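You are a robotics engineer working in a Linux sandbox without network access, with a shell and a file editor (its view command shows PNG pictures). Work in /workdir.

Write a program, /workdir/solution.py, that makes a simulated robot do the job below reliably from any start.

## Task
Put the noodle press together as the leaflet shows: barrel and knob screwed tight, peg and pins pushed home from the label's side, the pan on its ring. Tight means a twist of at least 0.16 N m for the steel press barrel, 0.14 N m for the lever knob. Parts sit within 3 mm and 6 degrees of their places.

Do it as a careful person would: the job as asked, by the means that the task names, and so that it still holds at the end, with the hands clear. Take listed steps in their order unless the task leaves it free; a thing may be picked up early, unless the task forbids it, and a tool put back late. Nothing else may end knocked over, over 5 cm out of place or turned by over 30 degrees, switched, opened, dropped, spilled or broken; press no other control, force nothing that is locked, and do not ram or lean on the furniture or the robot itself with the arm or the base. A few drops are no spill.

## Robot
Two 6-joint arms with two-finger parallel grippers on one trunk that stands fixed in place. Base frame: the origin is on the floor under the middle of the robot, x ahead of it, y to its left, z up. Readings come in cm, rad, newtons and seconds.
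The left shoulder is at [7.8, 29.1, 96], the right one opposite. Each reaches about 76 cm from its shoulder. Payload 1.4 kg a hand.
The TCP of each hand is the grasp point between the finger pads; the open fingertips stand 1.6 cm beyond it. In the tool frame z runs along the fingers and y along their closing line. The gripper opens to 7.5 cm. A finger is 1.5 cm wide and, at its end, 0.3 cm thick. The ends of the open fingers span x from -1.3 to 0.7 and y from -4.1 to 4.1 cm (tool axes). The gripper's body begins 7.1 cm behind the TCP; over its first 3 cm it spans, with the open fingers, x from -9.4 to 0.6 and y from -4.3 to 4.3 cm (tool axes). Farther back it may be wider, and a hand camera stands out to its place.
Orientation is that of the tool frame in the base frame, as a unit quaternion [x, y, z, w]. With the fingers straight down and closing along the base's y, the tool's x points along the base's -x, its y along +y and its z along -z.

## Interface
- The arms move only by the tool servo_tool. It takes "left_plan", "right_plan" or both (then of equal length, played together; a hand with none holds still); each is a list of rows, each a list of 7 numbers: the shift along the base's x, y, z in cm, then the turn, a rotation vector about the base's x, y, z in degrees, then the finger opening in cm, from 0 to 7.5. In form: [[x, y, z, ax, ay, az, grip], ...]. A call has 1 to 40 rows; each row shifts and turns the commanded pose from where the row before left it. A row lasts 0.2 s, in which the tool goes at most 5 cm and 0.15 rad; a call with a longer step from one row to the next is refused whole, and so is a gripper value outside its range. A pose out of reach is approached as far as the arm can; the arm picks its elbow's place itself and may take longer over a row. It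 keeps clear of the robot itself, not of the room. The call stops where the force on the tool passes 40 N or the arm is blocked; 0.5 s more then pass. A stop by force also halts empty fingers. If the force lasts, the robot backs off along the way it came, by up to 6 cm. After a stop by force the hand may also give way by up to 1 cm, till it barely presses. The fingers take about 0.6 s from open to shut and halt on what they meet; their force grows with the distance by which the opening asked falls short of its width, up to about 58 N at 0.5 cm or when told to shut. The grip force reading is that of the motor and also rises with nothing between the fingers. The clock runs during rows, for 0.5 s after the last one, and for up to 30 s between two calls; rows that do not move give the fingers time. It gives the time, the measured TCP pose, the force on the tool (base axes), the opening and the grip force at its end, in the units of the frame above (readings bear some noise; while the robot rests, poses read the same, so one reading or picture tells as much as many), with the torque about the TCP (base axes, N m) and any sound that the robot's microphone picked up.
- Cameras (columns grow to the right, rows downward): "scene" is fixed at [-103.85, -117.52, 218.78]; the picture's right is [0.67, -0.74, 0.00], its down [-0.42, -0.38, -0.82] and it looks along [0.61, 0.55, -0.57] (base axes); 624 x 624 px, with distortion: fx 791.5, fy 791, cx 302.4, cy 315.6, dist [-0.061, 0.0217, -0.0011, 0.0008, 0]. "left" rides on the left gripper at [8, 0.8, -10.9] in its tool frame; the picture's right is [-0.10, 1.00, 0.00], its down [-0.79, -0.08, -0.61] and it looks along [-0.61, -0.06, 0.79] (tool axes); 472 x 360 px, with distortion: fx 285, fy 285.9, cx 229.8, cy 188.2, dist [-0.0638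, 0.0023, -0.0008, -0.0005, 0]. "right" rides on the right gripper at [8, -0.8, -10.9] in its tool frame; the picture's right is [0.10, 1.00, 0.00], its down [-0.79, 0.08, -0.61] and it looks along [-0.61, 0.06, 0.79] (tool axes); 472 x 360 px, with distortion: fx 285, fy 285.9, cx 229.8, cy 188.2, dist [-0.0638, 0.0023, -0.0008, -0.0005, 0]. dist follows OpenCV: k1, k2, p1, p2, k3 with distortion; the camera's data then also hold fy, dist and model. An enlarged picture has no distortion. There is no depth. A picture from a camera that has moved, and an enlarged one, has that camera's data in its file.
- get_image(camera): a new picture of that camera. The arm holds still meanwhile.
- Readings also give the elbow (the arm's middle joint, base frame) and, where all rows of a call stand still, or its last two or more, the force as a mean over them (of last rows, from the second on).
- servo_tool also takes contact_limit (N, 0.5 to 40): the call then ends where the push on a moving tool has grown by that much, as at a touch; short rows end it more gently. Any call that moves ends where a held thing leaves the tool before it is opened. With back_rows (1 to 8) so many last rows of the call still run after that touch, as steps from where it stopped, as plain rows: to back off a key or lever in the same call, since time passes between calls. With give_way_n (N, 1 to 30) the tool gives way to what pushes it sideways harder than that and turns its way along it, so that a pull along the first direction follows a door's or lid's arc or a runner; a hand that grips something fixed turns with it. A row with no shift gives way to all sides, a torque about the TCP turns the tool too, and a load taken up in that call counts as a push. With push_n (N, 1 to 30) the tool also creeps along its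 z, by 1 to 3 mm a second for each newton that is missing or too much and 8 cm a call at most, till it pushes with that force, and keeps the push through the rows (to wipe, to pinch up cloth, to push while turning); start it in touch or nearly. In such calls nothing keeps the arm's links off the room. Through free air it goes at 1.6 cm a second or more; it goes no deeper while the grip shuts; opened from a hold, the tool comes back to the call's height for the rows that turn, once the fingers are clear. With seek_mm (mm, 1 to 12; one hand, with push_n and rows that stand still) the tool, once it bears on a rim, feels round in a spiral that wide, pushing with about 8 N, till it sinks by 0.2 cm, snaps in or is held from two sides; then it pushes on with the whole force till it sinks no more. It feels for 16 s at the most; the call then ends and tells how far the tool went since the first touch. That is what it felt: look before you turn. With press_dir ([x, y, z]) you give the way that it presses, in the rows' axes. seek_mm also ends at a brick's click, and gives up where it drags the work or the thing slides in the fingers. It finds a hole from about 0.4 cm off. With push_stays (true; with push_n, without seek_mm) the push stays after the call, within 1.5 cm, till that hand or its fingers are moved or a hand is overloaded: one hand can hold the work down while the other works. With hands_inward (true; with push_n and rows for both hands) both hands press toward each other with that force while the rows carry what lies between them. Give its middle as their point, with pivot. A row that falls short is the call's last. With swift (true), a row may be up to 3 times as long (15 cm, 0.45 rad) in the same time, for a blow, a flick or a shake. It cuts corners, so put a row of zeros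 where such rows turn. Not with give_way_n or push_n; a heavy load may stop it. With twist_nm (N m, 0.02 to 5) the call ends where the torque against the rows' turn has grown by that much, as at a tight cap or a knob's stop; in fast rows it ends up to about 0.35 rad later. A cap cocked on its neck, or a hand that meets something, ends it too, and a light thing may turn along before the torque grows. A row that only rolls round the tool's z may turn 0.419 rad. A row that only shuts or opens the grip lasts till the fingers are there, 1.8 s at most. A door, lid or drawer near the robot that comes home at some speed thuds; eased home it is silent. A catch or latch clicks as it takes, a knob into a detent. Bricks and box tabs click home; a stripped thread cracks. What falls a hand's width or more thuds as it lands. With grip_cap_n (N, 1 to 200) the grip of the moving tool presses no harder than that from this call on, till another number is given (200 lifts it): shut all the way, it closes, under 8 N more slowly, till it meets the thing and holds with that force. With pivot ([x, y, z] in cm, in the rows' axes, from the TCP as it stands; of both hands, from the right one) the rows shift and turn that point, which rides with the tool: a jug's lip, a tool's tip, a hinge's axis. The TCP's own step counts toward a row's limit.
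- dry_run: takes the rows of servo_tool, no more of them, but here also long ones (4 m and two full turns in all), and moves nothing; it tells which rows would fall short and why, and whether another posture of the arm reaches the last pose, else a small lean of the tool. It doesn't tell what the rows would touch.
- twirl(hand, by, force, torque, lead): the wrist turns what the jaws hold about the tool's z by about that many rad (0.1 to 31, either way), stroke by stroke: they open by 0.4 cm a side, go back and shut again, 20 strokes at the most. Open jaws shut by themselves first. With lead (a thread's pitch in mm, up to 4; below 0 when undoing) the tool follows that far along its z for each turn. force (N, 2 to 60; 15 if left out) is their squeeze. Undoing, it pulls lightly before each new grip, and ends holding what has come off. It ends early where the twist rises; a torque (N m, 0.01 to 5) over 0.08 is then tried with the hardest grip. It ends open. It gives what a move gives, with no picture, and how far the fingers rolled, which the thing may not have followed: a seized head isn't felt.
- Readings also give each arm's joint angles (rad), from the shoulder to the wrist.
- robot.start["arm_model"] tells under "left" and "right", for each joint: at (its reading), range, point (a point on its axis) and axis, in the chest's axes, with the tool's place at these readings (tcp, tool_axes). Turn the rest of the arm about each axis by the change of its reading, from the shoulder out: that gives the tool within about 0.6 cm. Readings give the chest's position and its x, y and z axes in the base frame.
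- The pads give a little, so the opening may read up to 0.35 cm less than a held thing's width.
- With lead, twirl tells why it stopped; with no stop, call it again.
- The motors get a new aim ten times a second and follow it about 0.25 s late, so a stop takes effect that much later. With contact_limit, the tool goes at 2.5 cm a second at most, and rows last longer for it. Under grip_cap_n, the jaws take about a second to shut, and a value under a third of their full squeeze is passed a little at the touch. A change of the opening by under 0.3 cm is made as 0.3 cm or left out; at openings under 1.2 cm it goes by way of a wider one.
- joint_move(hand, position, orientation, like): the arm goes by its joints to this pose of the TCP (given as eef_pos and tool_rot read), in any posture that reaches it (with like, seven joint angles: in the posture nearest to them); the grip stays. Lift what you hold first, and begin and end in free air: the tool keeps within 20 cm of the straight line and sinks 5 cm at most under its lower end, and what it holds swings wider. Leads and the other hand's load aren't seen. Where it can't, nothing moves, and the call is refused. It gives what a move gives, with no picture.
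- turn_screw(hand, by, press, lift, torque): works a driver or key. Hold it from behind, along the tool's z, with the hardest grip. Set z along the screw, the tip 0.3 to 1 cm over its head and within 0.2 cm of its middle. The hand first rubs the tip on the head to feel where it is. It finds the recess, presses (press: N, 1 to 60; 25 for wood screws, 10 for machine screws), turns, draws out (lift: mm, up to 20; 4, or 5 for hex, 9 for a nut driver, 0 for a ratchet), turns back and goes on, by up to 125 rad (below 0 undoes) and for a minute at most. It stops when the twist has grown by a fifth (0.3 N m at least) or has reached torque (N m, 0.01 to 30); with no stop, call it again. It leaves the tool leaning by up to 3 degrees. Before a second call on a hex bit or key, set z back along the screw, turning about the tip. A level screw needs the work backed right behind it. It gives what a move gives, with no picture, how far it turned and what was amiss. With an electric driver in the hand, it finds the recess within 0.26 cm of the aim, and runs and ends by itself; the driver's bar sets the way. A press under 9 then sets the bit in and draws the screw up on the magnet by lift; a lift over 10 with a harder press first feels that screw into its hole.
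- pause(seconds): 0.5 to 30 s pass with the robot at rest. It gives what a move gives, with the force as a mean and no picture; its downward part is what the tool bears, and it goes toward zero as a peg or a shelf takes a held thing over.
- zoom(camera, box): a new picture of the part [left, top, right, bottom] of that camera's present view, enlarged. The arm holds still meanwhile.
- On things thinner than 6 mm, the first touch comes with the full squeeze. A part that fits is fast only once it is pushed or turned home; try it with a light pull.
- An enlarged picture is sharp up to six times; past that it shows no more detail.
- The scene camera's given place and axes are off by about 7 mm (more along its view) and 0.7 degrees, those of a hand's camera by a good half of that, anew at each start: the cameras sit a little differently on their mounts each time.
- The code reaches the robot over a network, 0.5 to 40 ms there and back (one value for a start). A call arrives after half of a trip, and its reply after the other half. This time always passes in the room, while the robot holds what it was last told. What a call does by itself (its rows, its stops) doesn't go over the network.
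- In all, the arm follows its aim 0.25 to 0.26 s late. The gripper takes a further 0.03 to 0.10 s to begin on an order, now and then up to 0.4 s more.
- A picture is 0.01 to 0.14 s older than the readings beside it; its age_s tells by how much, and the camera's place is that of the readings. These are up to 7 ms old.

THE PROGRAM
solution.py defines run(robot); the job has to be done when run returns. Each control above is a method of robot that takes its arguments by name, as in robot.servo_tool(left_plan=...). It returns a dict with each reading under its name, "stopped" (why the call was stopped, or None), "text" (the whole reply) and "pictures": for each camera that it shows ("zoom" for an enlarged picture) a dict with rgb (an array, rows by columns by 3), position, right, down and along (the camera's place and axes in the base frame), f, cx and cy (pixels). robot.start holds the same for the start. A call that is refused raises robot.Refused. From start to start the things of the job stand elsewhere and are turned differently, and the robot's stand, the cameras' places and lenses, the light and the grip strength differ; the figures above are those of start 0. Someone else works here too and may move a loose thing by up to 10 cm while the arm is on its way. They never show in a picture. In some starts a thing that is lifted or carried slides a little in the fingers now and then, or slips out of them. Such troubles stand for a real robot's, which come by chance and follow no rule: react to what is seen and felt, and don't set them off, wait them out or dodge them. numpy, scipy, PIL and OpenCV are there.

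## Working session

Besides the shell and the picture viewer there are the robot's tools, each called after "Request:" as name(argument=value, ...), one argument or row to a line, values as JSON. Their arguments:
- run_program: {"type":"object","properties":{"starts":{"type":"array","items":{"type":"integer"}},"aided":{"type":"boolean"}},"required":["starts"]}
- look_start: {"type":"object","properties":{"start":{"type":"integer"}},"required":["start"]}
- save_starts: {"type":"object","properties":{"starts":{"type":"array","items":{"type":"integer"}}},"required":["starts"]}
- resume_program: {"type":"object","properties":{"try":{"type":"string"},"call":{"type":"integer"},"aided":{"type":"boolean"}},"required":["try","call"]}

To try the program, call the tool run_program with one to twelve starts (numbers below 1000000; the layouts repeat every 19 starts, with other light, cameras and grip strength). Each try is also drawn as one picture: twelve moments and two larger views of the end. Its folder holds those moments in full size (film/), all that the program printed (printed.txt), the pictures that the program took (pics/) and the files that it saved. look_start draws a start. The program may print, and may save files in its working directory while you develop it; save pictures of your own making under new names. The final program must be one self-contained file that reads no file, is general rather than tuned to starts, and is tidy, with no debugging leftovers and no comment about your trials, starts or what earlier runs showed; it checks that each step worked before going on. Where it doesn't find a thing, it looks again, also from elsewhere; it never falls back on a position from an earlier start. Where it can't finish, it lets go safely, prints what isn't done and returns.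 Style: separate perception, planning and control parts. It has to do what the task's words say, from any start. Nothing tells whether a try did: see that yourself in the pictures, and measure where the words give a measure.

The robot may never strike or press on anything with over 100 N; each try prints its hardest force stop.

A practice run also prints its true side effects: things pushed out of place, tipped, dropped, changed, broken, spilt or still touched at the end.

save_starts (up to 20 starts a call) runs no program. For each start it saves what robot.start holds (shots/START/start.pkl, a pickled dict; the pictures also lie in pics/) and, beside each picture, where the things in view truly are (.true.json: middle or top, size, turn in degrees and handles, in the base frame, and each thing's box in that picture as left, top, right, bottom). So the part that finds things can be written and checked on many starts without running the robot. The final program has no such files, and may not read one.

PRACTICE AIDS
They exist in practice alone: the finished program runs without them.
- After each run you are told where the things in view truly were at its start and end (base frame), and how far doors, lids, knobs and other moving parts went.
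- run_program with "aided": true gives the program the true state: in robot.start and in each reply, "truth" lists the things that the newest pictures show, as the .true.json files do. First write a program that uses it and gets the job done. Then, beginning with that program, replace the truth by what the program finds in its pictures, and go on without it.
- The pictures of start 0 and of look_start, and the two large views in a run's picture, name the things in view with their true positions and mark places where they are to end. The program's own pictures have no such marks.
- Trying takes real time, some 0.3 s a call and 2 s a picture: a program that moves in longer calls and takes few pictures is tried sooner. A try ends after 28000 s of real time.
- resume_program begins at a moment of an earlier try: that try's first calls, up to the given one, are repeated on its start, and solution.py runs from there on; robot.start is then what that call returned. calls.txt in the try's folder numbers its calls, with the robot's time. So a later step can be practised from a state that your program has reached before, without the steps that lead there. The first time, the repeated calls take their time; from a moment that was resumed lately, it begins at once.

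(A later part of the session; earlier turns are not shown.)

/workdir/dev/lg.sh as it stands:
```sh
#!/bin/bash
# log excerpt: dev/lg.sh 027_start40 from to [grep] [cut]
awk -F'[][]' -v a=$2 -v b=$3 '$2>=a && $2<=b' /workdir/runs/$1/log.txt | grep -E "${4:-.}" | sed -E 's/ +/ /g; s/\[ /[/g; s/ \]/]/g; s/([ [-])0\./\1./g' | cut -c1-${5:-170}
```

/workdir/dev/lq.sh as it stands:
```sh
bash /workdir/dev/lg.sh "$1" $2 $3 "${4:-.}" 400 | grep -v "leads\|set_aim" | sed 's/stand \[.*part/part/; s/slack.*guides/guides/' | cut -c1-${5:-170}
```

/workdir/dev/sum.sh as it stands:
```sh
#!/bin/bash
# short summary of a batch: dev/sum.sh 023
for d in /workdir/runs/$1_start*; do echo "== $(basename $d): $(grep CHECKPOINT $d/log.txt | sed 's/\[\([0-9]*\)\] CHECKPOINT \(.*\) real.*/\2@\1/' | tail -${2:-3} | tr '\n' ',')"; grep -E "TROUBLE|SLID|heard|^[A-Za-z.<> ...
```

Request:
run_program(
  starts=[152,153,155,156,157,158,159,160,161,162,163,164],
)

```text
start 152: the program ran to its end; ended at 2240 s after 1318 calls; force stops 0; side effects: none; picture: runs/052_start152/film.png
truly, at the start (base frame, cm): noodle press stand middle [52.9, 15.2, 83.9], turned -87.0 degrees; brass noodle die middle [61.3, 42.9, 75.2], turned -36.0 degrees; forked plunger middle [52.4, 40.0, 79.0], turned 163.0 degrees; press upright middle [55.1, -18.6, 82.5], turned 0.0 degrees; press upright middle [36.4, 24.6, 82.5], turned -130.0 degrees; head block middle [34.7, 3.2, 74.9], turned -87.0 degrees; press lever middle [28.0, 31.1, 75.3], turned 93.0 degrees; long wooden peg middle [29.9, 10.4, 74.6], turned -104.0 degrees; red-headed steel pin middle [30.4, -24.8, 74.6], turned -137.0 degrees; red-headed steel pin middle [56.5, -25.8, 74.6], turned 82.0 degrees; small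 noodle pan middle [44.7, 57.0, 76.0], turned -162.0 degrees; steel press barrel middle [38.3, 40.7, 76.5], turned 119.0 degrees; lever knob middle [63.6, -7.6, 75.7], turned -87.0 degrees; pin rest middle [34.5, -10.0, 75.0], turned -90.0 degrees; slotted block middle [52.0, -7.0, 75.3], turned -90.0 degrees
truly, at the end (base frame, cm): noodle press stand middle [41.9, 23.3, 83.9], turned -156.0 degrees; brass noodle die middle [38.2, 21.7, 85.9], turned -97.0 degrees; forked plunger middle [38.2, 21.7, 90.0], turned -157.0 degrees; press upright middle [49.9, 28.7, 91.0], turned 24.0 degrees; press upright middle [51.3, 25.5, 91.0], turned -156.0 degrees; head block middle [50.6, 27.1, 98.4], turned -156.0 degrees; press lever middle [38.9, 22.0, 93.8], turned -157.0 degrees; long wooden peg middle [50.3, 27.7, 84.0], turned -156.0 degrees; red-headed steel pin middle [50.3, 27.7, 93.8], turned -156.0 degrees; red-headed steel pin middle [38.3, 21.5, 93.8], turned -157.0 degrees; small noodle pan middle [36.7, 25.0, 77.6], turned -156.0 degrees; steel press barrel middle [38.2, 21.7, 89.0], turned 126.0 degrees; lever knob middle [27.4, 17.0, 95.8], turned 75.0 degrees
END 1318 12

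start 153: the program ran to its end; ended at 2260 s after 1292 calls; force stops 0; side effects: none; picture: runs/052_start153/film.png
truly, at the start (base frame, cm): noodle press stand middle [54.1, 26.9, 83.9], turned 94.0 degrees; brass noodle die middle [31.6, 51.6, 75.2], turned -62.0 degrees; forked plunger middle [60.4, 7.5, 79.0], turned 64.0 degrees; press upright middle [31.9, -4.3, 82.5], turned -28.0 degrees; press upright middle [65.6, -12.3, 82.5], turned -102.0 degrees; head block middle [67.7, 1.0, 74.9], turned -164.0 degrees; press lever middle [34.5, 22.0, 75.3], turned -109.0 degrees; long wooden peg middle [44.8, 1.9, 74.6], turned 5.0 degrees; red-headed steel pin middle [55.4, -13.0, 74.6], turned -114.0 degrees; red-headed steel pin middle [49.3, -20.5, 74.6], turned -123.0 degrees; small noodle pan middle [59.0, 62.0, 76.0], turned 5.0 degrees; steel press barrel middle [44.6, 49.3, 76.5], turned -71.0 degrees; lever knob middle [40.3, -18.2, 75.7], turned -148.0 degrees; pin rest middle [39.5, -5.0, 75.0], turned -90.0 degrees; slotted block middle [57.0, -2.0, 75.3], turned -90.0 degrees
truly, at the end (base frame, cm): noodle press stand middle [41.0, 22.7, 83.9], turned -156.0 degrees; brass noodle die middle [37.3, 21.1, 85.9], turned 143.0 degrees; forked plunger middle [37.3, 21.1, 90.0], turned 23.0 degrees; press upright middle [50.4, 25.0, 91.0], turned 24.0 degrees; press upright middle [48.9, 28.3, 91.0], turned -155.0 degrees; head block middle [49.7, 26.6, 98.4], turned -155.0 degrees; press lever middle [38.0, 21.4, 93.8], turned -156.0 degrees; red-headed steel pin middle [37.4, 20.9, 93.8], turned -156.0 degrees; small noodle pan middle [35.7, 24.5, 77.6], turned -155.0 degrees; steel press barrel middle [37.3,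 21.1, 89.0], turned -51.0 degrees; lever knob middle [26.6, 16.3, 95.8], turned 131.0 degrees
END 1292 12

start 155: the program ran to its end; ended at 2287 s after 1279 calls; force stops 0; side effects: none; picture: runs/052_start155/film.png
truly, at the start (base frame, cm): noodle press stand middle [55.5, 28.0, 83.9], turned -90.0 degrees; brass noodle die middle [36.5, 18.5, 75.2], turned -77.0 degrees; forked plunger middle [68.1, 19.8, 79.0], turned 118.0 degrees; press upright middle [69.3, 3.5, 82.5], turned -97.0 degrees; press upright middle [31.9, 8.1, 82.5], turned 28.0 degrees; head block middle [54.7, -10.1, 74.9], turned -9.0 degrees; press lever middle [43.8, 26.5, 75.3], turned -84.0 degrees; long wooden peg middle [46.8, -6.8, 74.6], turned 14.0 degrees; red-headed steel pin middle [39.0, 0.0, 75.6], turned -90.0 degrees; red-headed steel pin middle [32.6, -10.9, 74.6], turned -98.0 degrees; small noodle pan middle [48.6, 65.1, 76.0], turned 111.0 degrees; steel press barrel middle [38.1, 50.5, 76.5], turned 31.0 degrees; lever knob middle [40.3, -13.6, 75.7], turned -7.0 degrees; pin rest middle [39.5, 0.0, 75.0], turned -90.0 degrees; slotted block middle [57.0, 3.0, 75.3], turned -90.0 degrees
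truly, at the end (base frame, cm): noodle press stand middle [41.1, 22.9, 83.9], turned -158.0 degrees; brass noodle die middle [37.4, 21.3, 85.9], turned -38.0 degrees; forked plunger middle [37.4, 21.3, 90.0], turned -158.0 degrees; press upright middle [49.2, 28.1, 91.0], turned -158.0 degrees; head block middle [49.9, 26.4, 98.4], turned 22.0 degrees; press lever middle [38.1, 21.7, 93.8], turned -158.0 degrees; long wooden peg middle [49.7, 27.1, 84.0], turned -158.0 degrees; red-headed steel pin middle [37.5, 21.2, 93.8], turned -158.0 degrees; small noodle pan middle [36.0, 24.7, 77.6], turned -158.0 degrees; steel press barrel middle [37.4, 21.3, 89.0], turned 126.0 degrees; lever knob middle [26.5, 17.0, 95.8], turned 163.0 degrees
END 1279 12

start 156: the program ran to its end; ended at 2125 s after 1166 calls; force stops 0; side effects: none; picture: runs/052_start156/film.png
truly, at the start (base frame, cm): noodle press stand middle [49.9, 6.5, 83.9], turned 117.0 degrees; brass noodle die middle [47.2, 28.9, 75.2], turned -36.0 degrees; forked plunger middle [25.8, 5.2, 79.0], turned -130.0 degrees; press upright middle [55.0, -24.9, 82.5], turned 10.0 degrees; press upright middle [67.6, -25.1, 82.5], turned 175.0 degrees; head block middle [52.3, -33.3, 74.9], turned -176.0 degrees; press lever middle [32.6, 46.9, 75.3], turned 112.0 degrees; long wooden peg middle [35.9, -16.0, 75.6], turned -96.0 degrees; red-headed steel pin middle [34.8, -38.3, 74.6], turned -176.0 degrees; red-headed steel pin middle [43.8, -16.3, 74.6], turned -180.0 degrees; small noodle pan middle [56.5, 48.5, 76.0], turned -84.0 degrees; steel press barrel middle [63.4, 32.7, 76.5], turned 82.0 degrees; lever knob middle [70.3, -30.6, 75.7], turned 148.0 degrees; pin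 rest middle [34.5, -20.9, 75.0], turned -96.0 degrees
truly, at the end (base frame, cm): noodle press stand middle [40.9, 23.1, 83.9], turned -156.0 degrees; brass noodle die middle [37.2, 21.5, 85.9], turned -156.0 degrees; forked plunger middle [37.3, 21.5, 90.0], turned 24.0 degrees; press upright middle [48.9, 28.6, 91.0], turned 24.0 degrees; press upright middle [50.3, 25.3, 91.0], turned -156.0 degrees; head block middle [49.6, 27.0, 98.4], turned 24.0 degrees; press lever middle [37.9, 21.8, 93.8], turned -156.0 degrees; long wooden peg middle [49.3, 27.6, 84.0], turned -156.0 degrees; red-headed steel pin middle [49.3, 27.6, 93.8], turned -156.0 degrees; red-headed steel pin middle [37.3, 21.4, 93.8], turned -156.0 degrees; small noodle pan middle [35.7, 24.9, 77.6], turned -156.0 degrees; steel press barrel middle [37.2, 21.5, 89.0], turned 171.0 degrees; lever knob middle [26.5, 16.8, 95.8], turned -175.0 degrees; pin rest middle [34.5, -20.5, 75.0], turned -96.0 degrees
END 1166 12

start 157: the program ran to its end; ended at 1984 s after 1150 calls; force stops 0; side effects: none; picture: runs/052_start157/film.png
truly, at the start (base frame, cm): noodle press stand middle [58.1, 21.0, 83.9], turned 87.0 degrees; brass noodle die middle [32.1, 48.2, 75.2], turned 176.0 degrees; forked plunger middle [68.6, 52.8, 79.0], turned -170.0 degrees; press upright middle [48.6, 2.2, 82.5], turned 148.0 degrees; press upright middle [44.9, 10.2, 82.5], turned -44.0 degrees; head block middle [75.1, -16.1, 74.9], turned -87.0 degrees; press lever middle [36.7, 17.8, 75.3], turned -97.0 degrees; long wooden peg middle [29.6, -6.4, 74.6], turned 47.0 degrees; red-headed steel pin middle [46.3, -18.7, 74.6], turned 14.0 degrees; red-headed steel pin middle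 [53.6, -29.9, 74.6], turned -36.0 degrees; small noodle pan middle [49.4, 53.7, 76.0], turned -57.0 degrees; steel press barrel middle [32.6, 55.8, 76.5], turned 177.0 degrees; lever knob middle [38.5, -29.4, 75.7], turned -91.0 degrees; pin rest middle [39.5, -10.0, 75.0], turned -90.0 degrees; slotted block middle [57.0, -7.0, 75.3], turned -90.0 degrees
truly, at the end (base frame, cm): noodle press stand middle [41.1, 22.2, 83.9], turned -157.0 degrees; brass noodle die middle [37.4, 20.6, 85.9], turned -157.0 degrees; forked plunger middle [37.4, 20.6, 90.0], turned -157.0 degrees; press upright middle [50.5, 24.4, 91.0], turned -156.0 degrees; press upright middle [49.1, 27.6, 91.0], turned 24.0 degrees; head block middle [49.8, 26.0, 98.4], turned -156.0 degrees; press lever middle [38.1, 21.0, 93.8], turned -157.0 degrees; long wooden peg middle [49.5, 26.6, 84.0], turned -157.0 degrees; red-headed steel pin middle [49.5, 26.6, 93.8], turned -156.0 degrees; red-headed steel pin middle [37.5, 20.5, 93.8], turned -157.0 degrees; small noodle pan middle [35.8, 24.0, 77.6], turned -156.0 degrees; steel press barrel middle [37.4, 20.6, 89.0], turned -173.0 degrees; lever knob middle [26.6, 16.0, 95.8], turned 172.0 degrees
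END 1150 12

start 158: the program ran to its end; ended at 2037 s after 1145 calls; force stops 0; side effects: none; picture: runs/052_start158/film.png
truly, at the start (base frame, cm): noodle press stand middle [52.0, 23.8, 83.9], turned -94.0 degrees; brass noodle die middle [28.7, 19.8, 75.2], turned 119.0 degrees; forked plunger middle [36.1, 65.8, 79.0], turned -17.0 degrees; press upright middle [29.2, -4.5, 82.5], turned 93.0 degrees; press upright middle [49.9, -11.5, 82.5], turned -154.0 degrees; head block middle [74.6, -9.6, 74.9], turned -159.0 degrees; press lever middle [37.8, 44.0, 75.3], turned 91.0 degrees; long wooden peg middle [32.8, -21.0, 74.6], turned 119.0 degrees; red-headed steel pin middle [36.2, 21.8, 74.6], turned 150.0 degrees; red-headed steel pin middle [52.3, -20.3, 74.6], turned -78.0 degrees; small noodle pan middle [64.8, 61.7, 76.0], turned -74.0 degrees; steel press barrel middle [31.5, 57.5, 76.5], turned -113.0 degrees; lever knob middle [36.6, -28.8, 75.7], turned 76.0 degrees; pin rest middle [34.5, -5.0, 75.0], turned -90.0 degrees; slotted block middle [52.0, -2.0, 75.3], turned -90.0 degrees
truly, at the end (base frame, cm): noodle press stand middle [42.4, 22.7, 83.9], turned -158.0 degrees; brass noodle die middle [38.7, 21.2, 85.9], turned 81.0 degrees; forked plunger middle [38.7, 21.2, 90.0], turned 22.0 degrees; press upright middle [51.9, 24.7, 91.0], turned -158.0 degrees; press upright middle [50.5, 28.0, 91.0], turned -157.0 degrees; head block middle [51.2, 26.4, 98.4], turned -158.0 degrees; press lever middle [39.4, 21.5, 93.8], turned -158.0 degrees; long wooden peg middle [50.9, 27.0, 84.0], turned -158.0 degrees; red-headed steel pin middle [50.9, 27.1, 93.8], turned -158.0 degrees; red-headed steel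 pin middle [38.8, 21.1, 93.8], turned -158.0 degrees; small noodle pan middle [37.2, 24.7, 77.6], turned -158.0 degrees; steel press barrel middle [38.7, 21.2, 89.0], turned 13.0 degrees; lever knob middle [27.9, 16.9, 95.8], turned 76.0 degrees
END 1145 12

start 159: the program ran to its end; ended at 2099 s after 1147 calls; force stops 0; side effects: none; picture: runs/052_start159/film.png
truly, at the start (base frame, cm): noodle press stand middle [54.3, 26.0, 83.9], turned -91.0 degrees; brass noodle die middle [48.4, 45.5, 75.2], turned -9.0 degrees; forked plunger middle [38.1, 58.0, 79.0], turned 164.0 degrees; press upright middle [67.1, -22.0, 82.5], turned 57.0 degrees; press upright middle [29.6, -11.0, 82.5], turned 147.0 degrees; head block middle [73.2, -7.9, 74.9], turned -122.0 degrees; press lever middle [34.8, 23.2, 75.3], turned -128.0 degrees; long wooden peg middle [34.6, 6.2, 75.6], turned -76.0 degrees; red-headed steel pin middle [40.8, -24.2, 74.6], turned -149.0 degrees; red-headed steel pin middle [25.4, 5.2, 74.6], turned 16.0 degrees; small noodle pan middle [71.0, 60.3, 76.0], turned 163.0 degrees; steel press barrel middle [39.7, 42.1, 76.5], turned 150.0 degrees; lever knob middle [40.4, -16.3, 75.7], turned -119.0 degrees; pin rest middle [34.9, 1.1, 75.0], turned -76.0 degrees; slotted block middle [52.0, -2.0, 75.3], turned -90.0 degrees
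truly, at the end (base frame, cm): noodle press stand middle [41.5, 23.3, 83.9], turned -157.0 degrees; brass noodle die middle [37.8, 21.7, 85.9], turned -37.0 degrees; press upright middle [49.5, 28.7, 91.0], turned 24.0 degrees; press upright middle [50.9, 25.4, 91.0], turned -157.0 degrees; head block middle [50.2, 27.1, 98.4], turned -157.0 degrees; press lever middle [38.5, 22.0, 93.8], turned -157.0 degrees; long wooden peg middle [49.9, 27.7, 84.0], turned -157.0 degrees; red-headed steel pin middle [49.9, 27.7, 93.8], turned -156.0 degrees; small noodle pan middle [36.5, 25.1, 77.6], turned -157.0 degrees; steel press barrel middle [37.8, 21.7, 89.0], turned -52.0 degrees; lever knob middle [27.0, 17.2, 95.8], turned 11.0 degrees
END 1147 12

start 160: the program ran to its end; ended at 1923 s after 1088 calls; force stops 0; side effects: none; picture: runs/052_start160/film.png
truly, at the start (base frame, cm): noodle press stand middle [53.6, 27.5, 83.9], turned -64.0 degrees; brass noodle die middle [55.8, 51.9, 75.2], turned 43.0 degrees; forked plunger middle [30.3, 50.0, 79.0], turned 106.0 degrees; press upright middle [56.8, -14.9, 82.5], turned -55.0 degrees; press upright middle [39.6, -3.2, 82.5], turned -72.0 degrees; head block middle [70.3, -6.4, 74.9], turned -94.0 degrees; press lever middle [31.9, 32.7, 75.3], turned -111.0 degrees; long wooden peg middle [27.1, 11.2, 74.6], turned 22.0 degrees; red-headed steel pin middle [37.4, -11.4, 74.6], turned 77.0 degrees; red-headed steel pin middle [45.4, -12.7, 74.6], turned 23.0 degrees; small noodle pan middle [64.1, 70.0, 76.0], turned 15.0 degrees; steel press barrel middle [35.1, 60.7, 76.5], turned -120.0 degrees; lever knob middle [37.0, -18.4, 75.7], turned 77.0 degrees
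truly, at the end (base frame, cm): noodle press stand middle [40.5, 23.3, 83.9], turned -160.0 degrees; brass noodle die middle [36.8, 21.9, 85.9], turned -41.0 degrees; press upright middle [48.8, 28.1, 91.0], turned 20.0 degrees; press upright middle [50.1, 24.8, 91.0], turned 20.0 degrees; head block middle [49.4, 26.5, 98.4], turned -160.0 degrees; press lever middle [37.5, 22.2, 93.8], turned -160.0 degrees; long wooden peg middle [49.2, 27.1, 84.0], turned -160.0 degrees; red-headed steel pin middle [49.2, 27.1, 93.8], turned -160.0 degrees; small noodle pan middle [35.4, 25.3, 77.6], turned -160.0 degrees; lever knob middle [25.7, 18.0, 95.8], turned 106.0 degrees
END 1088 12

start 161: the program ran to its end; ended at 467 s after 229 calls; force stops 0; side effects: none; picture: runs/052_start161/film.png
truly, at the start (base frame, cm): noodle press stand middle [54.4, 28.2, 83.9], turned -91.0 degrees; brass noodle die middle [58.7, 52.4, 75.2], turned -169.0 degrees; forked plunger middle [41.3, 37.8, 79.0], turned -4.0 degrees; press upright middle [69.9, 16.9, 82.5], turned 119.0 degrees; press upright middle [68.6, 23.1, 82.5], turned -12.0 degrees; head block middle [53.1, -12.0, 74.9], turned 174.0 degrees; press lever middle [36.4, 55.6, 75.3], turned 81.0 degrees; long wooden peg middle [46.5, -14.6, 74.6], turned -12.0 degrees; red-headed steel pin middle [33.7, -14.1, 74.6], turned 108.0 degrees; red-headed steel pin middle [33.7, -5.1, 74.6], turned -165.0 degrees; small noodle pan middle [54.1, 71.3, 76.0], turned -75.0 degrees; steel press barrel middle [66.9, 55.2, 76.5], turned 18.0 degrees; lever knob middle [34.3, 20.0, 75.7], turned 87.0 degrees; pin rest middle [39.5, 0.0, 75.0], turned -90.0 degrees; slotted block middle [57.0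, 3.0, 75.3], turned -90.0 degrees
truly, at the end (base frame, cm): noodle press stand middle [40.4, 23.1, 83.9], turned -157.0 degrees; brass noodle die middle [36.7, 21.5, 85.9], turned 83.0 degrees; forked plunger middle [41.3, 37.8, 79.0], turned -4.0 degrees; press upright middle [69.9, 16.9, 82.5], turned 119.0 degrees; press upright middle [53.1, 60.3, 82.5], turned -7.0 degrees; head block middle [53.1, -12.0, 74.9], turned 174.0 degrees; press lever middle [36.4, 55.6, 75.3], turned 81.0 degrees; long wooden peg middle [46.5, -14.6, 74.6], turned -12.0 degrees; red-headed steel pin middle [33.7, -14.1, 74.6], turned 108.0 degrees; small noodle pan middle [54.1, 71.3, 76.0], turned -75.0 degrees; steel press barrel middle [67.3, 64.6, 76.5], turned 19.0 degrees; lever knob middle [48.6, 54.1, 75.7], turned -22.0 degrees
Stuck('no way to take the barrel')
END 229 1

start 162: the program ran to its end; ended at 2262 s after 1222 calls; force stops 0; side effects: none; picture: runs/052_start162/film.png
truly, at the start (base frame, cm): noodle press stand middle [53.1, 27.5, 83.9], turned 90.0 degrees; brass noodle die middle [31.7, 48.5, 75.2], turned -51.0 degrees; forked plunger middle [63.6, 47.4, 79.0], turned 168.0 degrees; press upright middle [40.0, 9.2, 82.5], turned 103.0 degrees; press upright middle [54.6, -24.5, 82.5], turned 16.0 degrees; head block middle [63.7, -16.4, 74.9], turned -133.0 degrees; press lever middle [27.2, 18.1, 75.3], turned -90.0 degrees; long wooden peg middle [34.9, 4.3, 74.6], turned 93.0 degrees; red-headed steel pin middle [36.9, -7.7, 75.6], turned -83.0 degrees; red-headed steel pin middle [37.7, -20.0, 74.6], turned 109.0 degrees; small noodle pan middle [50.0, 58.2, 76.0], turned -89.0 degrees; steel press barrel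 middle [39.1, 32.8, 76.5], turned 110.0 degrees; lever knob middle [47.2, -16.0, 75.7], turned -63.0 degrees; pin rest middle [37.4, -7.7, 75.0], turned -83.0 degrees; slotted block middle [52.0, -2.0, 75.3], turned -90.0 degrees; noodle press leaflet middle [74.0, 17.2, 87.3], turned -93.0 degrees
truly, at the end (base frame, cm): noodle press stand middle [41.4, 22.0, 83.9], turned -157.0 degrees; brass noodle die middle [37.7, 20.4, 85.9], turned -157.0 degrees; press upright middle [50.8, 24.0, 91.0], turned -157.0 degrees; press upright middle [49.4, 27.3, 91.0], turned 23.0 degrees; head block middle [50.1, 25.7, 98.4], turned -156.0 degrees; press lever middle [38.3, 20.7, 93.8], turned -157.0 degrees; long wooden peg middle [49.9, 26.3, 84.0], turned -157.0 degrees; red-headed steel pin middle [49.8, 26.3, 93.8], turned -157.0 degrees; small noodle pan middle [36.2, 23.8, 77.6], turned -157.0 degrees; steel press barrel middle [37.7, 20.4, 89.0], turned 12.0 degrees; lever knob middle [26.8, 15.8, 95.8], turned 27.0 degrees
END 1222 12

start 163: the program ran to its end; ended at 2258 s after 1276 calls; force stops 0; side effects: none; picture: runs/052_start163/film.png
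truly, at the start (base frame, cm): noodle press stand middle [45.0, 14.5, 83.9], turned -91.0 degrees; brass noodle die middle [57.7, 25.8, 75.2], turned -74.0 degrees; forked plunger middle [43.8, 43.6, 79.0], turned -164.0 degrees; press upright middle [54.1, -23.5, 82.5], turned 98.0 degrees; press upright middle [58.1, 7.4, 82.5], turned -131.0 degrees; head block middle [42.3, -28.3, 74.9], turned 106.0 degrees; press lever middle [30.4, 21.6, 75.3], turned -93.0 degrees; long wooden peg middle [36.0, -10.5, 74.6], turned 25.0 degrees; red-headed steel pin middle [59.1, -30.1, 74.6], turned 117.0 degrees; red-headed steel pin middle [20.0, -13.0, 74.6], turned -176.0 degrees; small noodle pan middle [35.3, 57.0, 76.0], turned 131.0 degrees; steel press barrel middle [62.8, 41.6, 76.5], turned 130.0 degrees; lever knob middle [57.2, -16.5, 75.7], turned -39.0 degrees; pin rest middle [29.5, -15.0, 75.0], turned -90.0 degrees
truly, at the end (base frame, cm): noodle press stand middle [41.4, 22.8, 83.9], turned -157.0 degrees; brass noodle die middle [37.7, 21.2, 85.9], turned -37.0 degrees; forked plunger middle [37.7, 21.2, 90.0], turned -158.0 degrees; press upright middle [49.5, 28.1, 91.0], turned 23.0 degrees; press upright middle [50.9, 24.8, 91.0], turned -157.0 degrees; head block middle [50.2, 26.4, 98.4], turned 23.0 degrees; press lever middle [38.4, 21.6, 93.8], turned -158.0 degrees; long wooden peg middle [49.9, 27.1, 84.0], turned -157.0 degrees; red-headed steel pin middle [37.7, 21.2, 93.8], turned -158.0 degrees; small noodle pan middle [36.2, 24.7, 77.6], turned -157.0 degrees; steel press barrel middle [37.7, 21.2, 89.0], turned -124.0 degrees; lever knob middle [26.9, 16.9, 95.8], turned 31.0 degrees
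END 1276 12

start 164: the program ran to its end; ended at 1986 s after 1141 calls; force stops 0; side effects: none; picture: runs/052_start164/film.png
truly, at the start (base frame, cm): noodle press stand middle [50.5, 18.0, 83.9], turned -90.0 degrees; brass noodle die middle [28.8, 38.2, 75.2], turned -154.0 degrees; forked plunger middle [39.3, 27.8, 79.0], turned -13.0 degrees; press upright middle [63.7, -0.9, 82.5], turned -150.0 degrees; press upright middle [66.0, 14.2, 82.5], turned -99.0 degrees; head block middle [64.5, -24.5, 74.9], turned -14.0 degrees; press lever middle [30.3, 18.9, 75.3], turned -102.0 degrees; long wooden peg middle [39.0, 17.5, 74.6], turned -171.0 degrees; red-headed steel pin middle [44.7, -24.1, 74.6], turned -43.0 degrees; red-headed steel pin middle [27.1, -5.4, 74.6], turned -123.0 degrees; small noodle pan middle [53.7, 45.9, 76.0], turned -20.0 degrees; steel press barrel middle [38.9, 50.2, 76.5], turned 56.0 degrees; lever knob middle [26.4, -18.4, 75.7], turned 130.0 degrees; pin rest middle [34.5, -10.0, 75.0], turned -90.0 degrees; slotted block middle [52.0, -7.0, 75.3], turned -90.0 degrees
truly, at the end (base frame, cm): noodle press stand middle [40.2, 23.2, 83.9], turned -162.0 degrees; brass noodle die middle [36.4, 21.9, 85.9], turned 138.0 degrees; forked plunger middle [36.4, 21.9, 90.0], turned 18.0 degrees; press upright middle [48.7, 27.9, 91.0], turned -161.0 degrees; press upright middle [49.8, 24.5, 91.0], turned -162.0 degrees; head block middle [49.2, 26.2, 98.4], turned 19.0 degrees; press lever middle [37.1, 22.2, 93.8], turned -162.0 degrees; long wooden peg middle [49.0, 26.9, 84.0], turned -162.0 degrees; red-headed steel pin middle [49.0, 26.8, 93.8], turned -161.0 degrees; red-headed steel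 pin middle [36.5, 21.8, 93.8], turned -162.0 degrees; small noodle pan middle [35.3, 25.5, 77.6], turned -161.0 degrees; steel press barrel middle [36.4, 21.9, 89.0], turned 28.0 degrees; lever knob middle [25.3, 18.3, 95.8], turned 162.0 degrees
END 1141 12
```

```bash
cd /workdir; bash dev/lq.sh 052_start161 70 240 . 200 | grep -vE "set_aim|stroke|shove|feel|paint|push|measure|drag lag" | head -70; bash dev/sum.sh 052 1 14 130 | head -70
```

```text
[71] calibrated [.75 .67 .67 .74 .71 .67 .74 .72 .69 .75 .71 .73]
[71] [('stand', array([55.21, 28.51, -1.58])), ('leaflet', array([87.08, 27.54, -1.57])), ('pan', array([58.14, 72.55, -1.3])), ('lever', array([36.95, 55.68, 1.43])), ('block', array([57.97, 3.36, 1.
[71] CHECKPOINT cal real 230 s
[71] route [55.21 28.51 -1.58] 18 ['knob']
[71] relay knob left [49.5 54.5 -1.65] 3.98 .0
[73] refind knob .83 65 [.15 -.07 -.04 .]
[77] closing False [-.12 -.12 -.02]
[78] grip knob left 3.1 [-.12 -.12 -.01 -. .01 -.]
[83] hold knob .83 .08 [-.04 -.01 .06 -. .01 .] down [.17 -. .98]
[91] refind knob .82 66 [-. .02 -.06 -.]
[91] route [55.21 28.51 -1.58] 19 ['upright']
[91] relay upright left [54. 60.5 -.12] 3.76 .0
[94] refind upright .73 147 [.37 -.14 .05 -.02]
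[97] closing True [-.02 -.11 -.22]
[102] closing False [.09 . .22]
[103] grip upright left 1.57 [.1 .02 .22 .01 . -.]
[106] hold upright .86 .55 [.31 .01 -.32 -.01 -.03 -.] down [.76 -. .65]
[112] refind upright .77 223 [-.13 .1 .08 .01]
[112] route [55.21 28.51 -1.58] 20 []
[114] refind stand .69 285 [-.05 .04 .01 .]
[117] closing False [-.06 .09 -.08]
[118] grip stand left 3.58 [-.06 .14 -.08 -. .01 .]
[128] refind stand .7 304 [-.06 .04 .06 -.01]
[128] route [51.09 26.78 -2.18] 12 []
[132] refind stand .83 285 [-.04 .12 .01 -.]
[135] closing False [-.13 .11 -.04]
[136] grip stand left 1.78 [-.06 .05 -.05 -. -. .]
[146] refind stand .83 314 [.16 .02 .03 .]
[146] CHECKPOINT stand real 374 s
[146] fetch die left 2.96 [.64 -. -.77] eye 90
[148] refind die .72 220 [.11 -.07 .03 .01]
[151] closing False [.06 .1 -.01]
[152] grip die left 4.75 [.04 .16 -.02 . -. .]
[153] line up die .78
[160] hold die .6 .19 [.03 . .14 -. .02 .] down [.63 -. .77]
[165] miss [-.01 -.04 .] [-.01 .22 -.06] line [.28 -.17 -.95] 1 .82
[172] stirred .82 [.01 -.01 -.02]
[175] inserted die True True short by -.08
[182] inspect die .67 [.01 .02 .] [.06 -.04 -.18]
[182] CHECKPOINT die real 434 s
[182] relay barrel left [54. 44. -1.07] 4.49 .0
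[185] refind barrel .02 204 [. . . .]
[185] refind barrel .02 202 [. . . .]
[185] refind barrel .02 210 [. . . .]
[185] TROUBLE the barrel is not where it was
[186] search ['barrel'] 3
[218] found [('pin', array([36.58, -13.33, 1.9]), np.float64(1.0)), ('barrel', array([67.67, 64.9 , -.05]), np.float64(1.0))]
[218] TROUBLE no way to take the barrel
[219] TROUBLE no way to take the barrel
[220] TROUBLE no way to take the barrel
[221] TROUBLE no way to take the barrel
[222] TROUBLE no way to take the barrel
[223] TROUBLE no way to take the barrel
[224] TROUBLE no way to take the barrel
[225] TROUBLE no way to take the barrel
[226] TROUBLE no way to take the barrel
[226] Traceback (most recent call last):
== 052_start152: pan@1314,
[178] TROUBLE out of the left arm's reach
[422] SLID upright 0.67 0.79 [-0.71 -0.05  0.29  0.    0.01 -0.01] down [ 0.66 -0.03  0.75]
[449] SLID upright 0.53 1.16 [ 0.58  0.22 -0.73 -0.02  0.01 -0.03] down [ 0.63 -0.03  0.77]
[586] SLID peg 0.64 1.88 [-0.22 -0.05  0.62  0.   -0.13 -0.  ] down [-0.31  0.49  0.82]
[592] SLID peg 0.74 1.22 [-0.06  0.02 -0.07 -0.    0.13  0.  ] down [-0.4   0.49  0.78]
[921] SLID head 0.56 1.84 [-0.23 -0.02  0.57 -0.01  0.29  0.01] down [-0.33 -0.03  0.94]
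[926] SLID head 0.65 1.81 [ 0.29 -0.02 -0.5   0.   -0.29 -0.  ] down [-0.05  0.01  1.  ]
[933] TROUBLE the head sits badly in the fingers
[1170] TROUBLE the pivot pin is off its seat
[1289] TROUBLE the pan is off its seat
== 052_start153: pan@1290,
[710] TROUBLE the pin has moved
[713] TROUBLE the pin has moved
[1183] TROUBLE the pivot pin is off its seat
[1243] SLID pan 0.45 0.81 [-0.27  0.2   0.31 -0.03  0.01  0.07] down [ 0.76 -0.    0.64]
== 052_start155: pan@1277,
[199] TROUBLE the pan is not where it was
[690] SLID pin 0.81 0.72 [-0.42  0.01  0.44 -0.    0.04 -0.01] down [0.33 0.01 0.94]
[780] SLID pin 0.79 0.82 [-0.47 -0.02  0.33  0.    0.06  0.01] down [-0.07 -0.    1.  ]
[866] TROUBLE the knob is not where it was
[1215] TROUBLE the pan is off its seat
[1250] TROUBLE the pan is off its seat
== 052_start156: pan@1164,
[74] TROUBLE the die has moved
[343] SLID upright 0.58 2.93 [-0.12 -0.08  0.87 -0.12  0.09  0.1 ] down [ 0.63 -0.16  0.76]
[665] TROUBLE the rest is not where it was
[790] SLID pin 0.8 0.83 [-0.36 -0.02  0.62 -0.   -0.07 -0.01] down [ 0.57 -0.16  0.81]
== 052_start157: pan@1148,
[123] SLID upright 0.72 0.77 [ 0.08  0.    0.03  0.01 -0.06  0.02] down [ 0.63 -0.01  0.78]
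[869] SLID head 0.8 0.94 [-0.77 -0.04 -0.39  0.    0.05 -0.  ] down [ 0.77 -0.    0.63]
== 052_start158: pan@1143,
[144] TROUBLE the stand is not where it was
[533] TROUBLE the peg has moved
[705] SLID pin 0.57 0.73 [ 0.18  0.   -0.12  0.    0.08 -0.01] down [-0.18  0.86  0.48]
== 052_start159: pan@1145,
[813] TROUBLE the head is not where it was
[1092] SLID pan 0.7 1.65 [ 0.17 -0.21 -0.09  0.06 -0.03 -0.07] down [ 0.77 -0.    0.64]
[1115] SLID pan 0.59 0.88 [ 0.17  0.04 -0.4   0.    0.07 -0.01] down [0.65 0.01 0.76]
== 052_start160: pan@1085,
[758] SLID head 0.81 0.83 [-0.49  0.    0.62 -0.    0.07 -0.  ] down [0.75 0.01 0.66]
[1059] TROUBLE the pan is off its seat
== 052_start161: die@182,
[185] TROUBLE the barrel is not where it was
[218] TROUBLE no way to take the barrel
[219] TROUBLE no way to take the barrel
[220] TROUBLE no way to take the barrel
[221] TROUBLE no way to take the barrel
[222] TROUBLE no way to take the barrel
[223] TROUBLE no way to take the barrel
[224] TROUBLE no way to take the barrel
[225] TROUBLE no way to take the barrel
[226] TROUBLE no way to take the barrel
<run_path>.Stuck: no way to take the barrel
== 052_start162: pan@1219,
[105] TROUBLE the leaflet is not where it was
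[126] TROUBLE the barrel is not where it was
[326] TROUBLE the fingers walk off
[641] TROUBLE stopped in row 5 (left hand): the held thing left the tool; the commanded pose is now the measured one
== 052_start163: pan@1274,
== 052_start164: pan@1138,
[734] SLID pin 0.77 0.78 [-0.38 -0.01  0.26 -0.    0.07  0.01] down [-0.25  0.    0.97]
[1057] TROUBLE the pivot pin is off its seat
```

```bash
cd /workdir && sed -n '95,232p' src/e_plan.py; sed -n '/def slide/,/def backing/p' src/e_plan.py | head -60; sed -n '/def pick_costs/,/def mending/p' src/e_plan.py
```

```text
        ways = [[moved(tool, d * way) for d in (3, 6, 10, 14, 18)] for way in (Z, -tool[:3, 2], (Z - tool[:3, 2]) / 2)]
        for lead in (*space.joints(np.array(ways)), trail[::-1]):
            branch = [end]
            for q in lead:
                if np.isnan(q).any() or not is_free(branch[-1], q):
                    break
                branch = branch + [q]
                tree.append(branch)
    for i in range(tries):
        near, far = (tree[random.integers(len(tree))][-1] for tree in trees[::1 - 2 * (i % 2)])
        target = near + random.uniform(-0.2, 0.6) * (far - near)
        target = target + (0, -0.2, -0.1, 0.1, 0, 0) + random.normal(size=6) * (0.08 + 0.08 * (i // 2 % 7))
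        target = np.clip(target, JOINT_LOW + 0.15, JOINT_HIGH - 0.15)
        for tree in trees[::1 - 2 * (i % 2)]:
            branch = min(tree, key=lambda b: norm(b[-1] - target))
            part = free_part(branch[-1], target)
            if len(part) < 3:
                break
            target = part[-1]
            tree.append(branch + [target])
        if norm(trees[0][-1][-1] - trees[1][-1][-1]) < 1e-9:
            path = trees[0][-1] + trees[1][-1][-2::-1]
            for _ in range(2):
                dense = [start] + [q for a, b in zip(path, path[1:]) for q in np.linspace(a, b, 4)[1:]]
                path, at = [start], 0
                while at < len(dense) - 1:
                    at = next((k for k in range(len(dense) - 1, at + 1, -1) if is_free(dense[at], dense[k])), at + 1)
                    path.append(dense[at])
            return path
    raise Stuck("no free path for the %s arm" % space.hand)


def backed(tools, distance):
    return moved(tools, -distance * tools[..., :3, 2])


def bench_gaps(tools, width):
    """How far the hand stays above the bench."""
    balls = hand_balls(2.0)
    lowest = ((balls[:, :3] @ tools[..., 2, :3, None])[..., 0] - balls[:, 3]).min(-1)
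    return tools[..., 2, 3] + lowest - np.abs(tools[..., 2, 1]) * (width - 2.0) / 2 - BENCH


def way_costs(space, ways, leeway=0.0):
    """Costs of ways (n x k tool poses); infinite where one is out of reach or not clear.

    The first and the last pose need not be met closely, so they may lie nearer to the joints' ends."""
    q = space.joints(ways)
    room = (space.room(q) + np.r_[0.06, np.zeros(q.shape[1] - 2), 0.06]).min(1) + min(0.15 * leeway, 0.04)
    good = (room > ROOM) & (np.abs(np.diff(np.nan_to_num(q), axis=1)).max((1, 2), initial=0) < 0.9)
    good &= bench_gaps(ways, space.width).min(1) + leeway > FINE
    costs = np.full(len(ways), np.inf)
    gaps = space.gaps(q[good], False).min(1, initial=4.0) + leeway
    costs[good] = np.where(gaps > FINE, 0.5 / (np.maximum(gaps, 0) + 0.4) + 0.15 / np.minimum(room[good], 0.4), np.inf)
    return costs


# ======================================================================================
# Planning 2: grasps, and the ways of the parts into the press (in the stand's frame)
# ======================================================================================

def around(count):
    return [np.array([np.cos(a), np.sin(a), 0.0]) for a in np.arange(count) * np.pi / count]


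# Holds: the point between the pads, the closing line, the width there, how far the fingers
# may reach below that point, and a cost.
HOLDS = {
    "stand": [((-9.5, 0, 17.0), Y, 1.8, 9.0, 0.0), ((-9.72, 0, 17.0), X, 3.55, 9.0, 2.0)],
    "die": [((0, 0, z), u, 4.8, dip, cost) for u in around(6)[1::2] for z, dip, cost in ((1.4, 0.4, 0.5), (0.9, 0.6, 0.0))],
    "barrel": [((0, 0, 3.5), u, 4.58, 9.0, 0.0) for u in around(12)],
    "plunger": [((0, 0, 9.0), Y, 3.5, 9.0, 0.0)] + [((0, 0, z), u, 3.5, 9.0, 0.5) for u in around(8) for z in (4.0, 6.0)],
    "upright": [((0, 0, 16.0), Y, 1.6, 0.9, 0.3), ((0, 0, 14.0), Y, 1.6, 9.0, 0.0), ((0, 0, 10.0), Y, 1.6, 9.0, 0.2),
                ((0, 0, 13.6), X, 4.0, 9.0, 0.3), ((0, 0, 10.0), X, 4.0, 9.0, 0.5)],
    "lever": [((x, 0, 1.4), Y, 1.8, 1.0, cost) for x, cost in ((-1.2, 0.0), (-3.3, 0.2), (-5.0, 0.7), (4.0, 1.0))],
    "head": [((0, 0, 1.0), X, 4.2, 0.7, 0.0)] + [((0, y, 1.0), X, 4.2, 0.7, 0.6) for y in (-2.0, 2.0)],
    "knob": [((0, 0, 2.3), u, 3.2, 9.0, 0.0) for u in around(12)],
    "pan": [((0, y, 3.1), X, 1.6, 1.0, cost) for y, cost in ((-7.0, 0.0), (-8.5, 0.3), (-10.0, 0.8))],
    "pin": [((0, y, 0), X, 1.6, 0.55, cost) for y, cost in ((-1.1, 0.0), (-1.6, 0.2))],
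    "peg": [((0, y, 0), X, 1.6, 0.55, cost) for y, cost in ((-1.1, 0.0), (-1.6, 0.2))],
}

# Holds that only serve to move a part on the bench.
MAKESHIFTS = {
    "die": ([((0, 0, 0.85), u, 5.45, 9.0, 2.0) for u in around(6)[::2]]
            + [(1.9 * side * u + 1.25 * Z, Z, 2.5, 9.0, 2.0) for u in around(6) for side in (1, -1)]),
    "barrel": [((0, 0, 2.5), u, 4.58, 9.0, 2.0) for u in around(12)],
    "plunger": [((0, 0, 1.5), u, 3.5, 9.0, 2.0) for u in around(8)],
    "upright": [((0, 0, z), u, width, 9.0, 2.0) for z in (3.0, 6.5) for u, width in ((X, 4.0), (Y, 1.6))],
    "lever": [((x, 0, 1.3), Z, 2.6, 9.0, 2.0 + abs(x) / 5) for x in (1.5, -1.5, -4.5, -7.5)],
    "head": [((0, 0, 1.45), Y, 1.7, 0.45, 2.0)] + [((x, y, 0.9), Z, 1.8, 9.0, 2.0) for x, y in oblong(-1.2, 1.2, -3.1, 3.1)],
    "pin": [((0, 3.5, 0), X, 0.8, 9.0, 5.0)],
    "peg": [((0, 3.5, 0), X, 0.8, 9.0, 5.0)],
    "pan": ([(4.95 * side * u + 3.2 * Z, u, 0.6, 9.0, 3.0) for u in around(12) for side in (1, -1)]
            + [((0, y, 3.07), unit(1.2 * X + side * Z), 1.85, 9.0, 3.0) for y in (-7.5, -9.5, -11.5) for side in (1, -1)]),
}
PRESS_POINTS = {"lever": [(10.0, 0, 1.65), (-12.5, 0, 2.6)], "head": [(0, 1.8, 1.0), (0, -1.8, 1.0)]}


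def halfway_poses(kind, pose):
    """The ways to put an upset part down that leave it no worse off, the most upright first."""
    like = SYMMETRY[kind][::len(SYMMETRY[kind]) // 8 + 1]
    poses = [p @ turned for p in rest_poses(kind)[1:] for turned in like if pose[2, 2] < p[2, 2] + 0.1]
    return sorted(poses, key=lambda p: -p[2, 2])


class Grasps:
    """All grasps of a kind of part: tool poses in its frame, widths and costs.

    Bold grasps are more finely spaced, and on narrow holds and upset parts the hand may lean sideways."""

    def __init__(self, kind, down, bold):
        found, bottom = [], (np.vstack(SHAPES[kind].hulls) @ down).max()
        for (point, closing, width, dip, cost), tilt, side in itertools.product(
                HOLDS[kind] + MAKESHIFTS.get(kind, []), np.arange(-180, 180, 10 / 3 if bold else 10) * DEG, (1, -1)):
            z = turn(closing, tilt)[:3, :3] @ (Y if closing[2] else -Z)
            axes = np.array([np.cross(side * closing, z), side * closing, z]).T
            low = down @ axes
            if low[2] > -0.1 and abs(low[1]) < (0.7 if 0 < abs(closing[2]) < 1 else 0.2):
                middle, corner = np.array([0, 0, 0.4]), np.array([0.8 * np.clip(3 * low[0], -1, 1), 0, 1.6])
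                excess = 0.8 * abs(low[0]) + 1.2 * low[2] - min(dip, bottom - down @ point - 0.25)
                contact = middle + (corner - middle) * max(excess, 0) / max((corner - middle) @ low, 0.1)
                pose = frame(axes, -axes @ contact)
                balls = hand_balls(width)[-len(HAND_BALLS) if width < 1 else 0:]
                centres = apply(shift(*point) @ pose, balls[:, :3] - np.reshape((0, 1.5, 3), (3, 1, 1)) * Z)
                if (SHAPES[kind].distance(centres) - balls[:, 3]).min() > -0.2:
                    leans = int(1 < width < 2 or down[2] > -0.5) + (kind in DRIVEN)
                    for lean in (0, -10, 10, -20, 20)[:1 + 2 * bold * leans]:
                        leaning = shift(*point) @ turn(unit(np.cross(closing, down)), lean * DEG) @ pose
                        found.append((leaning, width, cost + 0.5 * (1 - low[2]) + 0.1 * abs(lean)))
        self.poses, self.widths, self.costs = (np.array([grasp[i] for grasp in found]) for i in range(3))
        self.poses = self.poses.reshape(-1, 4, 4)


def opening(width):
    return min(width + 2.2, 7.5)


    def slide(self, body):
        """An arm, its tool's poses and its point of touch to draw a low part nearer with the fingertips."""
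        pose = body.pose()
        skin, tips = apply(pose, body.shape.skin), hand_balls(0.0)
        tops = apply(pose, np.reshape(PRESS_POINTS.get(body.kind, []), (-1, 3)))
        if body.is_upset():
            tops = np.unique([hold[0] for hold in HOLDS[body.kind] + MAKESHIFTS.get(body.kind, [])], axis=0)
            tops = at_height(apply(pose, tops)[:, :2], skin[:, 2].max())
        others = [apply(b.pose(), b.shape.skin)[:, :2] for b in self.room.bodies if b is not body]
        taken, grasps, options = cKDTree(np.vstack(others)), self.grasps(body.kind, pose, bold=True), []
        for arm, top in itertools.product(self.arms.values(), tops):
            bearing, space = np.arctan2(*(top - arm_base(arm.hand))[1::-1]), self.space(arm, 0, [body])
            tools = np.array([turn(Z, bearing + yaw * DEG) @ turn(Y, (180 - tilt) * DEG) @ turn(Z, roll * DEG)
                              for yaw in (-15, 0, 15) for tilt in range(10, 71, 5) for roll in (0, -20, 20, -45, 45, -90, 90)])
            touches = np.clip(-3 * tools[:, 2, :3], -1, 1) * (0.75, 0.3, 0) + 1.6 * Z
            tools[:, :3, 3] = top - (tools[:, :3, :3] @ touches[..., None])[..., 0]
            clear = [(body.shape.distance(apply(inv(pose) @ tool, tips[:, :3])) - tips[:, 3]).min() > -0.15 for tool in tools]
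            tools, touches = tools[clear], touches[clear]
            for aside, length in itertools.product(range(-75, 76, 25), (4, 7, 10, 13, 17) * any(clear)):
                pull = -length * turn(Z, bearing + aside * DEG)[:3, 0]
                gap = taken.query(skin[:, :2] + np.linspace(0.2, 1, 8)[:, None, None] * pull[:2])[0].min()
                ways = np.stack([moved(tools, d) for d in (3 * Z, 0 * Z, pull / 2, pull, pull + 3 * Z)], 1)
                gain = 0.3 * min(length * np.cos(aside * DEG), 13) - 0.02 * length - 0.3 * max((body.middle() - top) @ unit(pull), 0)
                gain += 4 * np.isfinite(self.costs(arm, bench_ways(moved(pose, 0.8 * pull) @ grasps.poses), grasps.widths, [body])).any()
                costs = way_costs(space, ways) + 2 * tools[:, 2, 2] + 3 / (min(gap, 3) + 0.2) - gain
                options.append((costs.min(), arm, ways[costs.argmin()], touches[costs.argmin()]))
        best = min(options, key=lambda o: o[0], default=[np.inf])
        return best[1:] if np.isfinite(best[0]) else None

    def work_pose(self):
        """Where the stand will be for the steps to come."""
        return self.room.stand.pose() if self.stand_is_placed() else on_bench(*WORK_POSE)

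    def stand_is_placed(self):
        off, slack = place_of(self.room.stand.pose()) - WORK_POSE, 2 if self.room.seated else 1
        return UPRIGHTS[0] in self.room.seated or norm(off[:2]) < 2 * slack and abs(wrap(off[2])) < 6 * DEG * slack

    def future(self, step, parts=()):
        """A planner for the time of a step: the press as it will then stand, the fixtures and some loose parts."""
        room, stand = Room(), self.work_pose()
        earlier = [(s.kind, stand @ s.seat) for s in STEPS[:STEPS.index(step)]]
        room.obstacles = self.room.obstacles + [(SHAPES[kind], pose, 0.0) for kind, pose in [("stand", stand)] + earlier]
        room.bodies, room.missing = [b for b in self.room.bodies if b.kind in FIXTURES or b in parts], []
        return Planner(room, self.arms)

    def work_costs(self, arm, step):
        """What each grasp will cost at the press."""
        grasps = self.grasps(step.kind, np.eye(4))
        costs = grasps.costs + step.liking(grasps)
        few = np.flatnonzero(np.isfinite(costs))
        costs[few] += np.min([self.future(step).seat_costs(arm, step, None, grasps.poses[few], grasps.widths[few], self.work_pose(),
                                                           leeway).min(1) + 10 * leeway for leeway in (0.0, 0.5)], 0)
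        return costs

    def shadowed(self):
        """The parts that can be taken now but will be out of reach behind the press."""
        found = []
        for body in self.room.loose():
            future = self.future([s for s in STEPS if s.kind == body.kind][-1])
            grasps = self.grasps(body.kind, body.pose())
    def pick_costs(self, arm, body, grasps, leeway=0.0):
        costs = grasps.costs + self.unrest * self.random.random(len(grasps.costs))
        return costs + self.costs(arm, bench_ways(body.pose() @ grasps.poses), grasps.widths, [body], leeway=leeway)

    def seat_costs(self, arm, step, body, poses, widths, stand, leeway=0.0):
        """Costs of taking a part into the press, for each grasp and each of the part's like turns."""
        held = (SYMMETRY[step.kind][None] @ poses[:, None]).reshape(-1, 4, 4)
        ways = (stand @ step.route)[None] @ held[:, None]
        ways = np.concatenate([ways, backed(ways[:, -1:], 3.5)], 1)
        costs = self.costs(arm, ways, np.repeat(widths, len(SYMMETRY[step.kind])), [body], True, leeway)
        if step.kind in SCREWED:
            costs += np.nan_to_num(2 - SIDE[arm.hand] * arm.calibration.inverse(ways[:, 1])[:, 5])
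        return costs.reshape(len(poses), -1)

    def roll_range(self, arm, tool, width, but):
        """How far the tool can roll back and on about its own z."""
        angles, space = np.arange(-45, 46) * 0.1, self.space(arm, width, but)
        q = space.joints(np.array([tool @ turn(Z, a) for a in angles]))
        good = space.room(q) > 0.1
        good[good] = space.gaps(q[good]) > FINE
        good[1:] &= np.abs(np.diff(np.nan_to_num(q), axis=0)).max(1) < 0.5
        return -0.1 * np.cumprod(good[44::-1]).sum(), 0.1 * np.cumprod(good[46:]).sum()

    def backing(self, arm, step, other):
        """A tool pose with the fingertips on the far face, either side of a pin, and their point of touch."""
        stand, options = self.room.stand.pose(), []
        face, width, spins = BACKINGS[step.name]
        far = shift(step.seat[0, 3], face, step.seat[2, 3])
        for spin, tilt in itertools.product(np.array(spins) * DEG, np.arange(-50, 51, 10) * DEG):
            touch = np.array([0.8 * np.clip(-6 * tilt, -1, 1), 0, 1.6])
            options.append((stand @ far @ turn(Y, spin) @ turn(X, np.pi / 2) @ turn(Y, tilt) @ shift(*-touch), touch))
        tools, inward = np.array([tool for tool, _ in options]), stand[:3, :3] @ step.inward
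        space = self.space(arm, width, other=other)
        costs = way_costs(space, np.stack([moved(tools, d * inward) for d in (4.0, 0.7, 2.0)], 1))
        pusher = apply(self.partner(arm).calibration.forward(other[-1]), HAND_BALLS[:, :3])
        for i in np.flatnonzero(np.isfinite(costs)):
            levers = jacobian(arm.hand, space.joints(tools[i]), options[i][1])[:3].T @ inward
            costs[i] += 0.1 * norm(levers[3:]) + 10 / (norm(apply(tools[i], HAND_BALLS[:, :3])[:, None] - pusher).min() - 3)
        if not np.isfinite(costs.min()):
            raise Stuck("no room to back the press")
        return options[costs.argmin()]

    def direct(self, body, step, leeway):
        """The best way to take a part from where it lies straight into the press, or None."""
        best, grasps = None, self.grasps(body.kind, body.pose(), leeway > 0)
        for arm in self.arms.values():
            costs = self.pick_costs(arm, body, grasps) + step.liking(grasps)
            few = np.argsort(costs)[:min(np.isfinite(costs).sum(), 1200 // len(SYMMETRY[step.kind]))]
            if len(few):
                costs = costs[few] + self.seat_costs(arm, step, body, grasps.poses[few], grasps.widths[few],
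                                                     self.room.stand.pose(), leeway).min(1)
                i = few[costs.argmin()]
                if costs.min() < (best.cost if best else np.inf):
                    best = Transfer(body, arm, grasps.poses[i], grasps.widths[i], costs.min())
        return best

    def mending(self, body, step):
```

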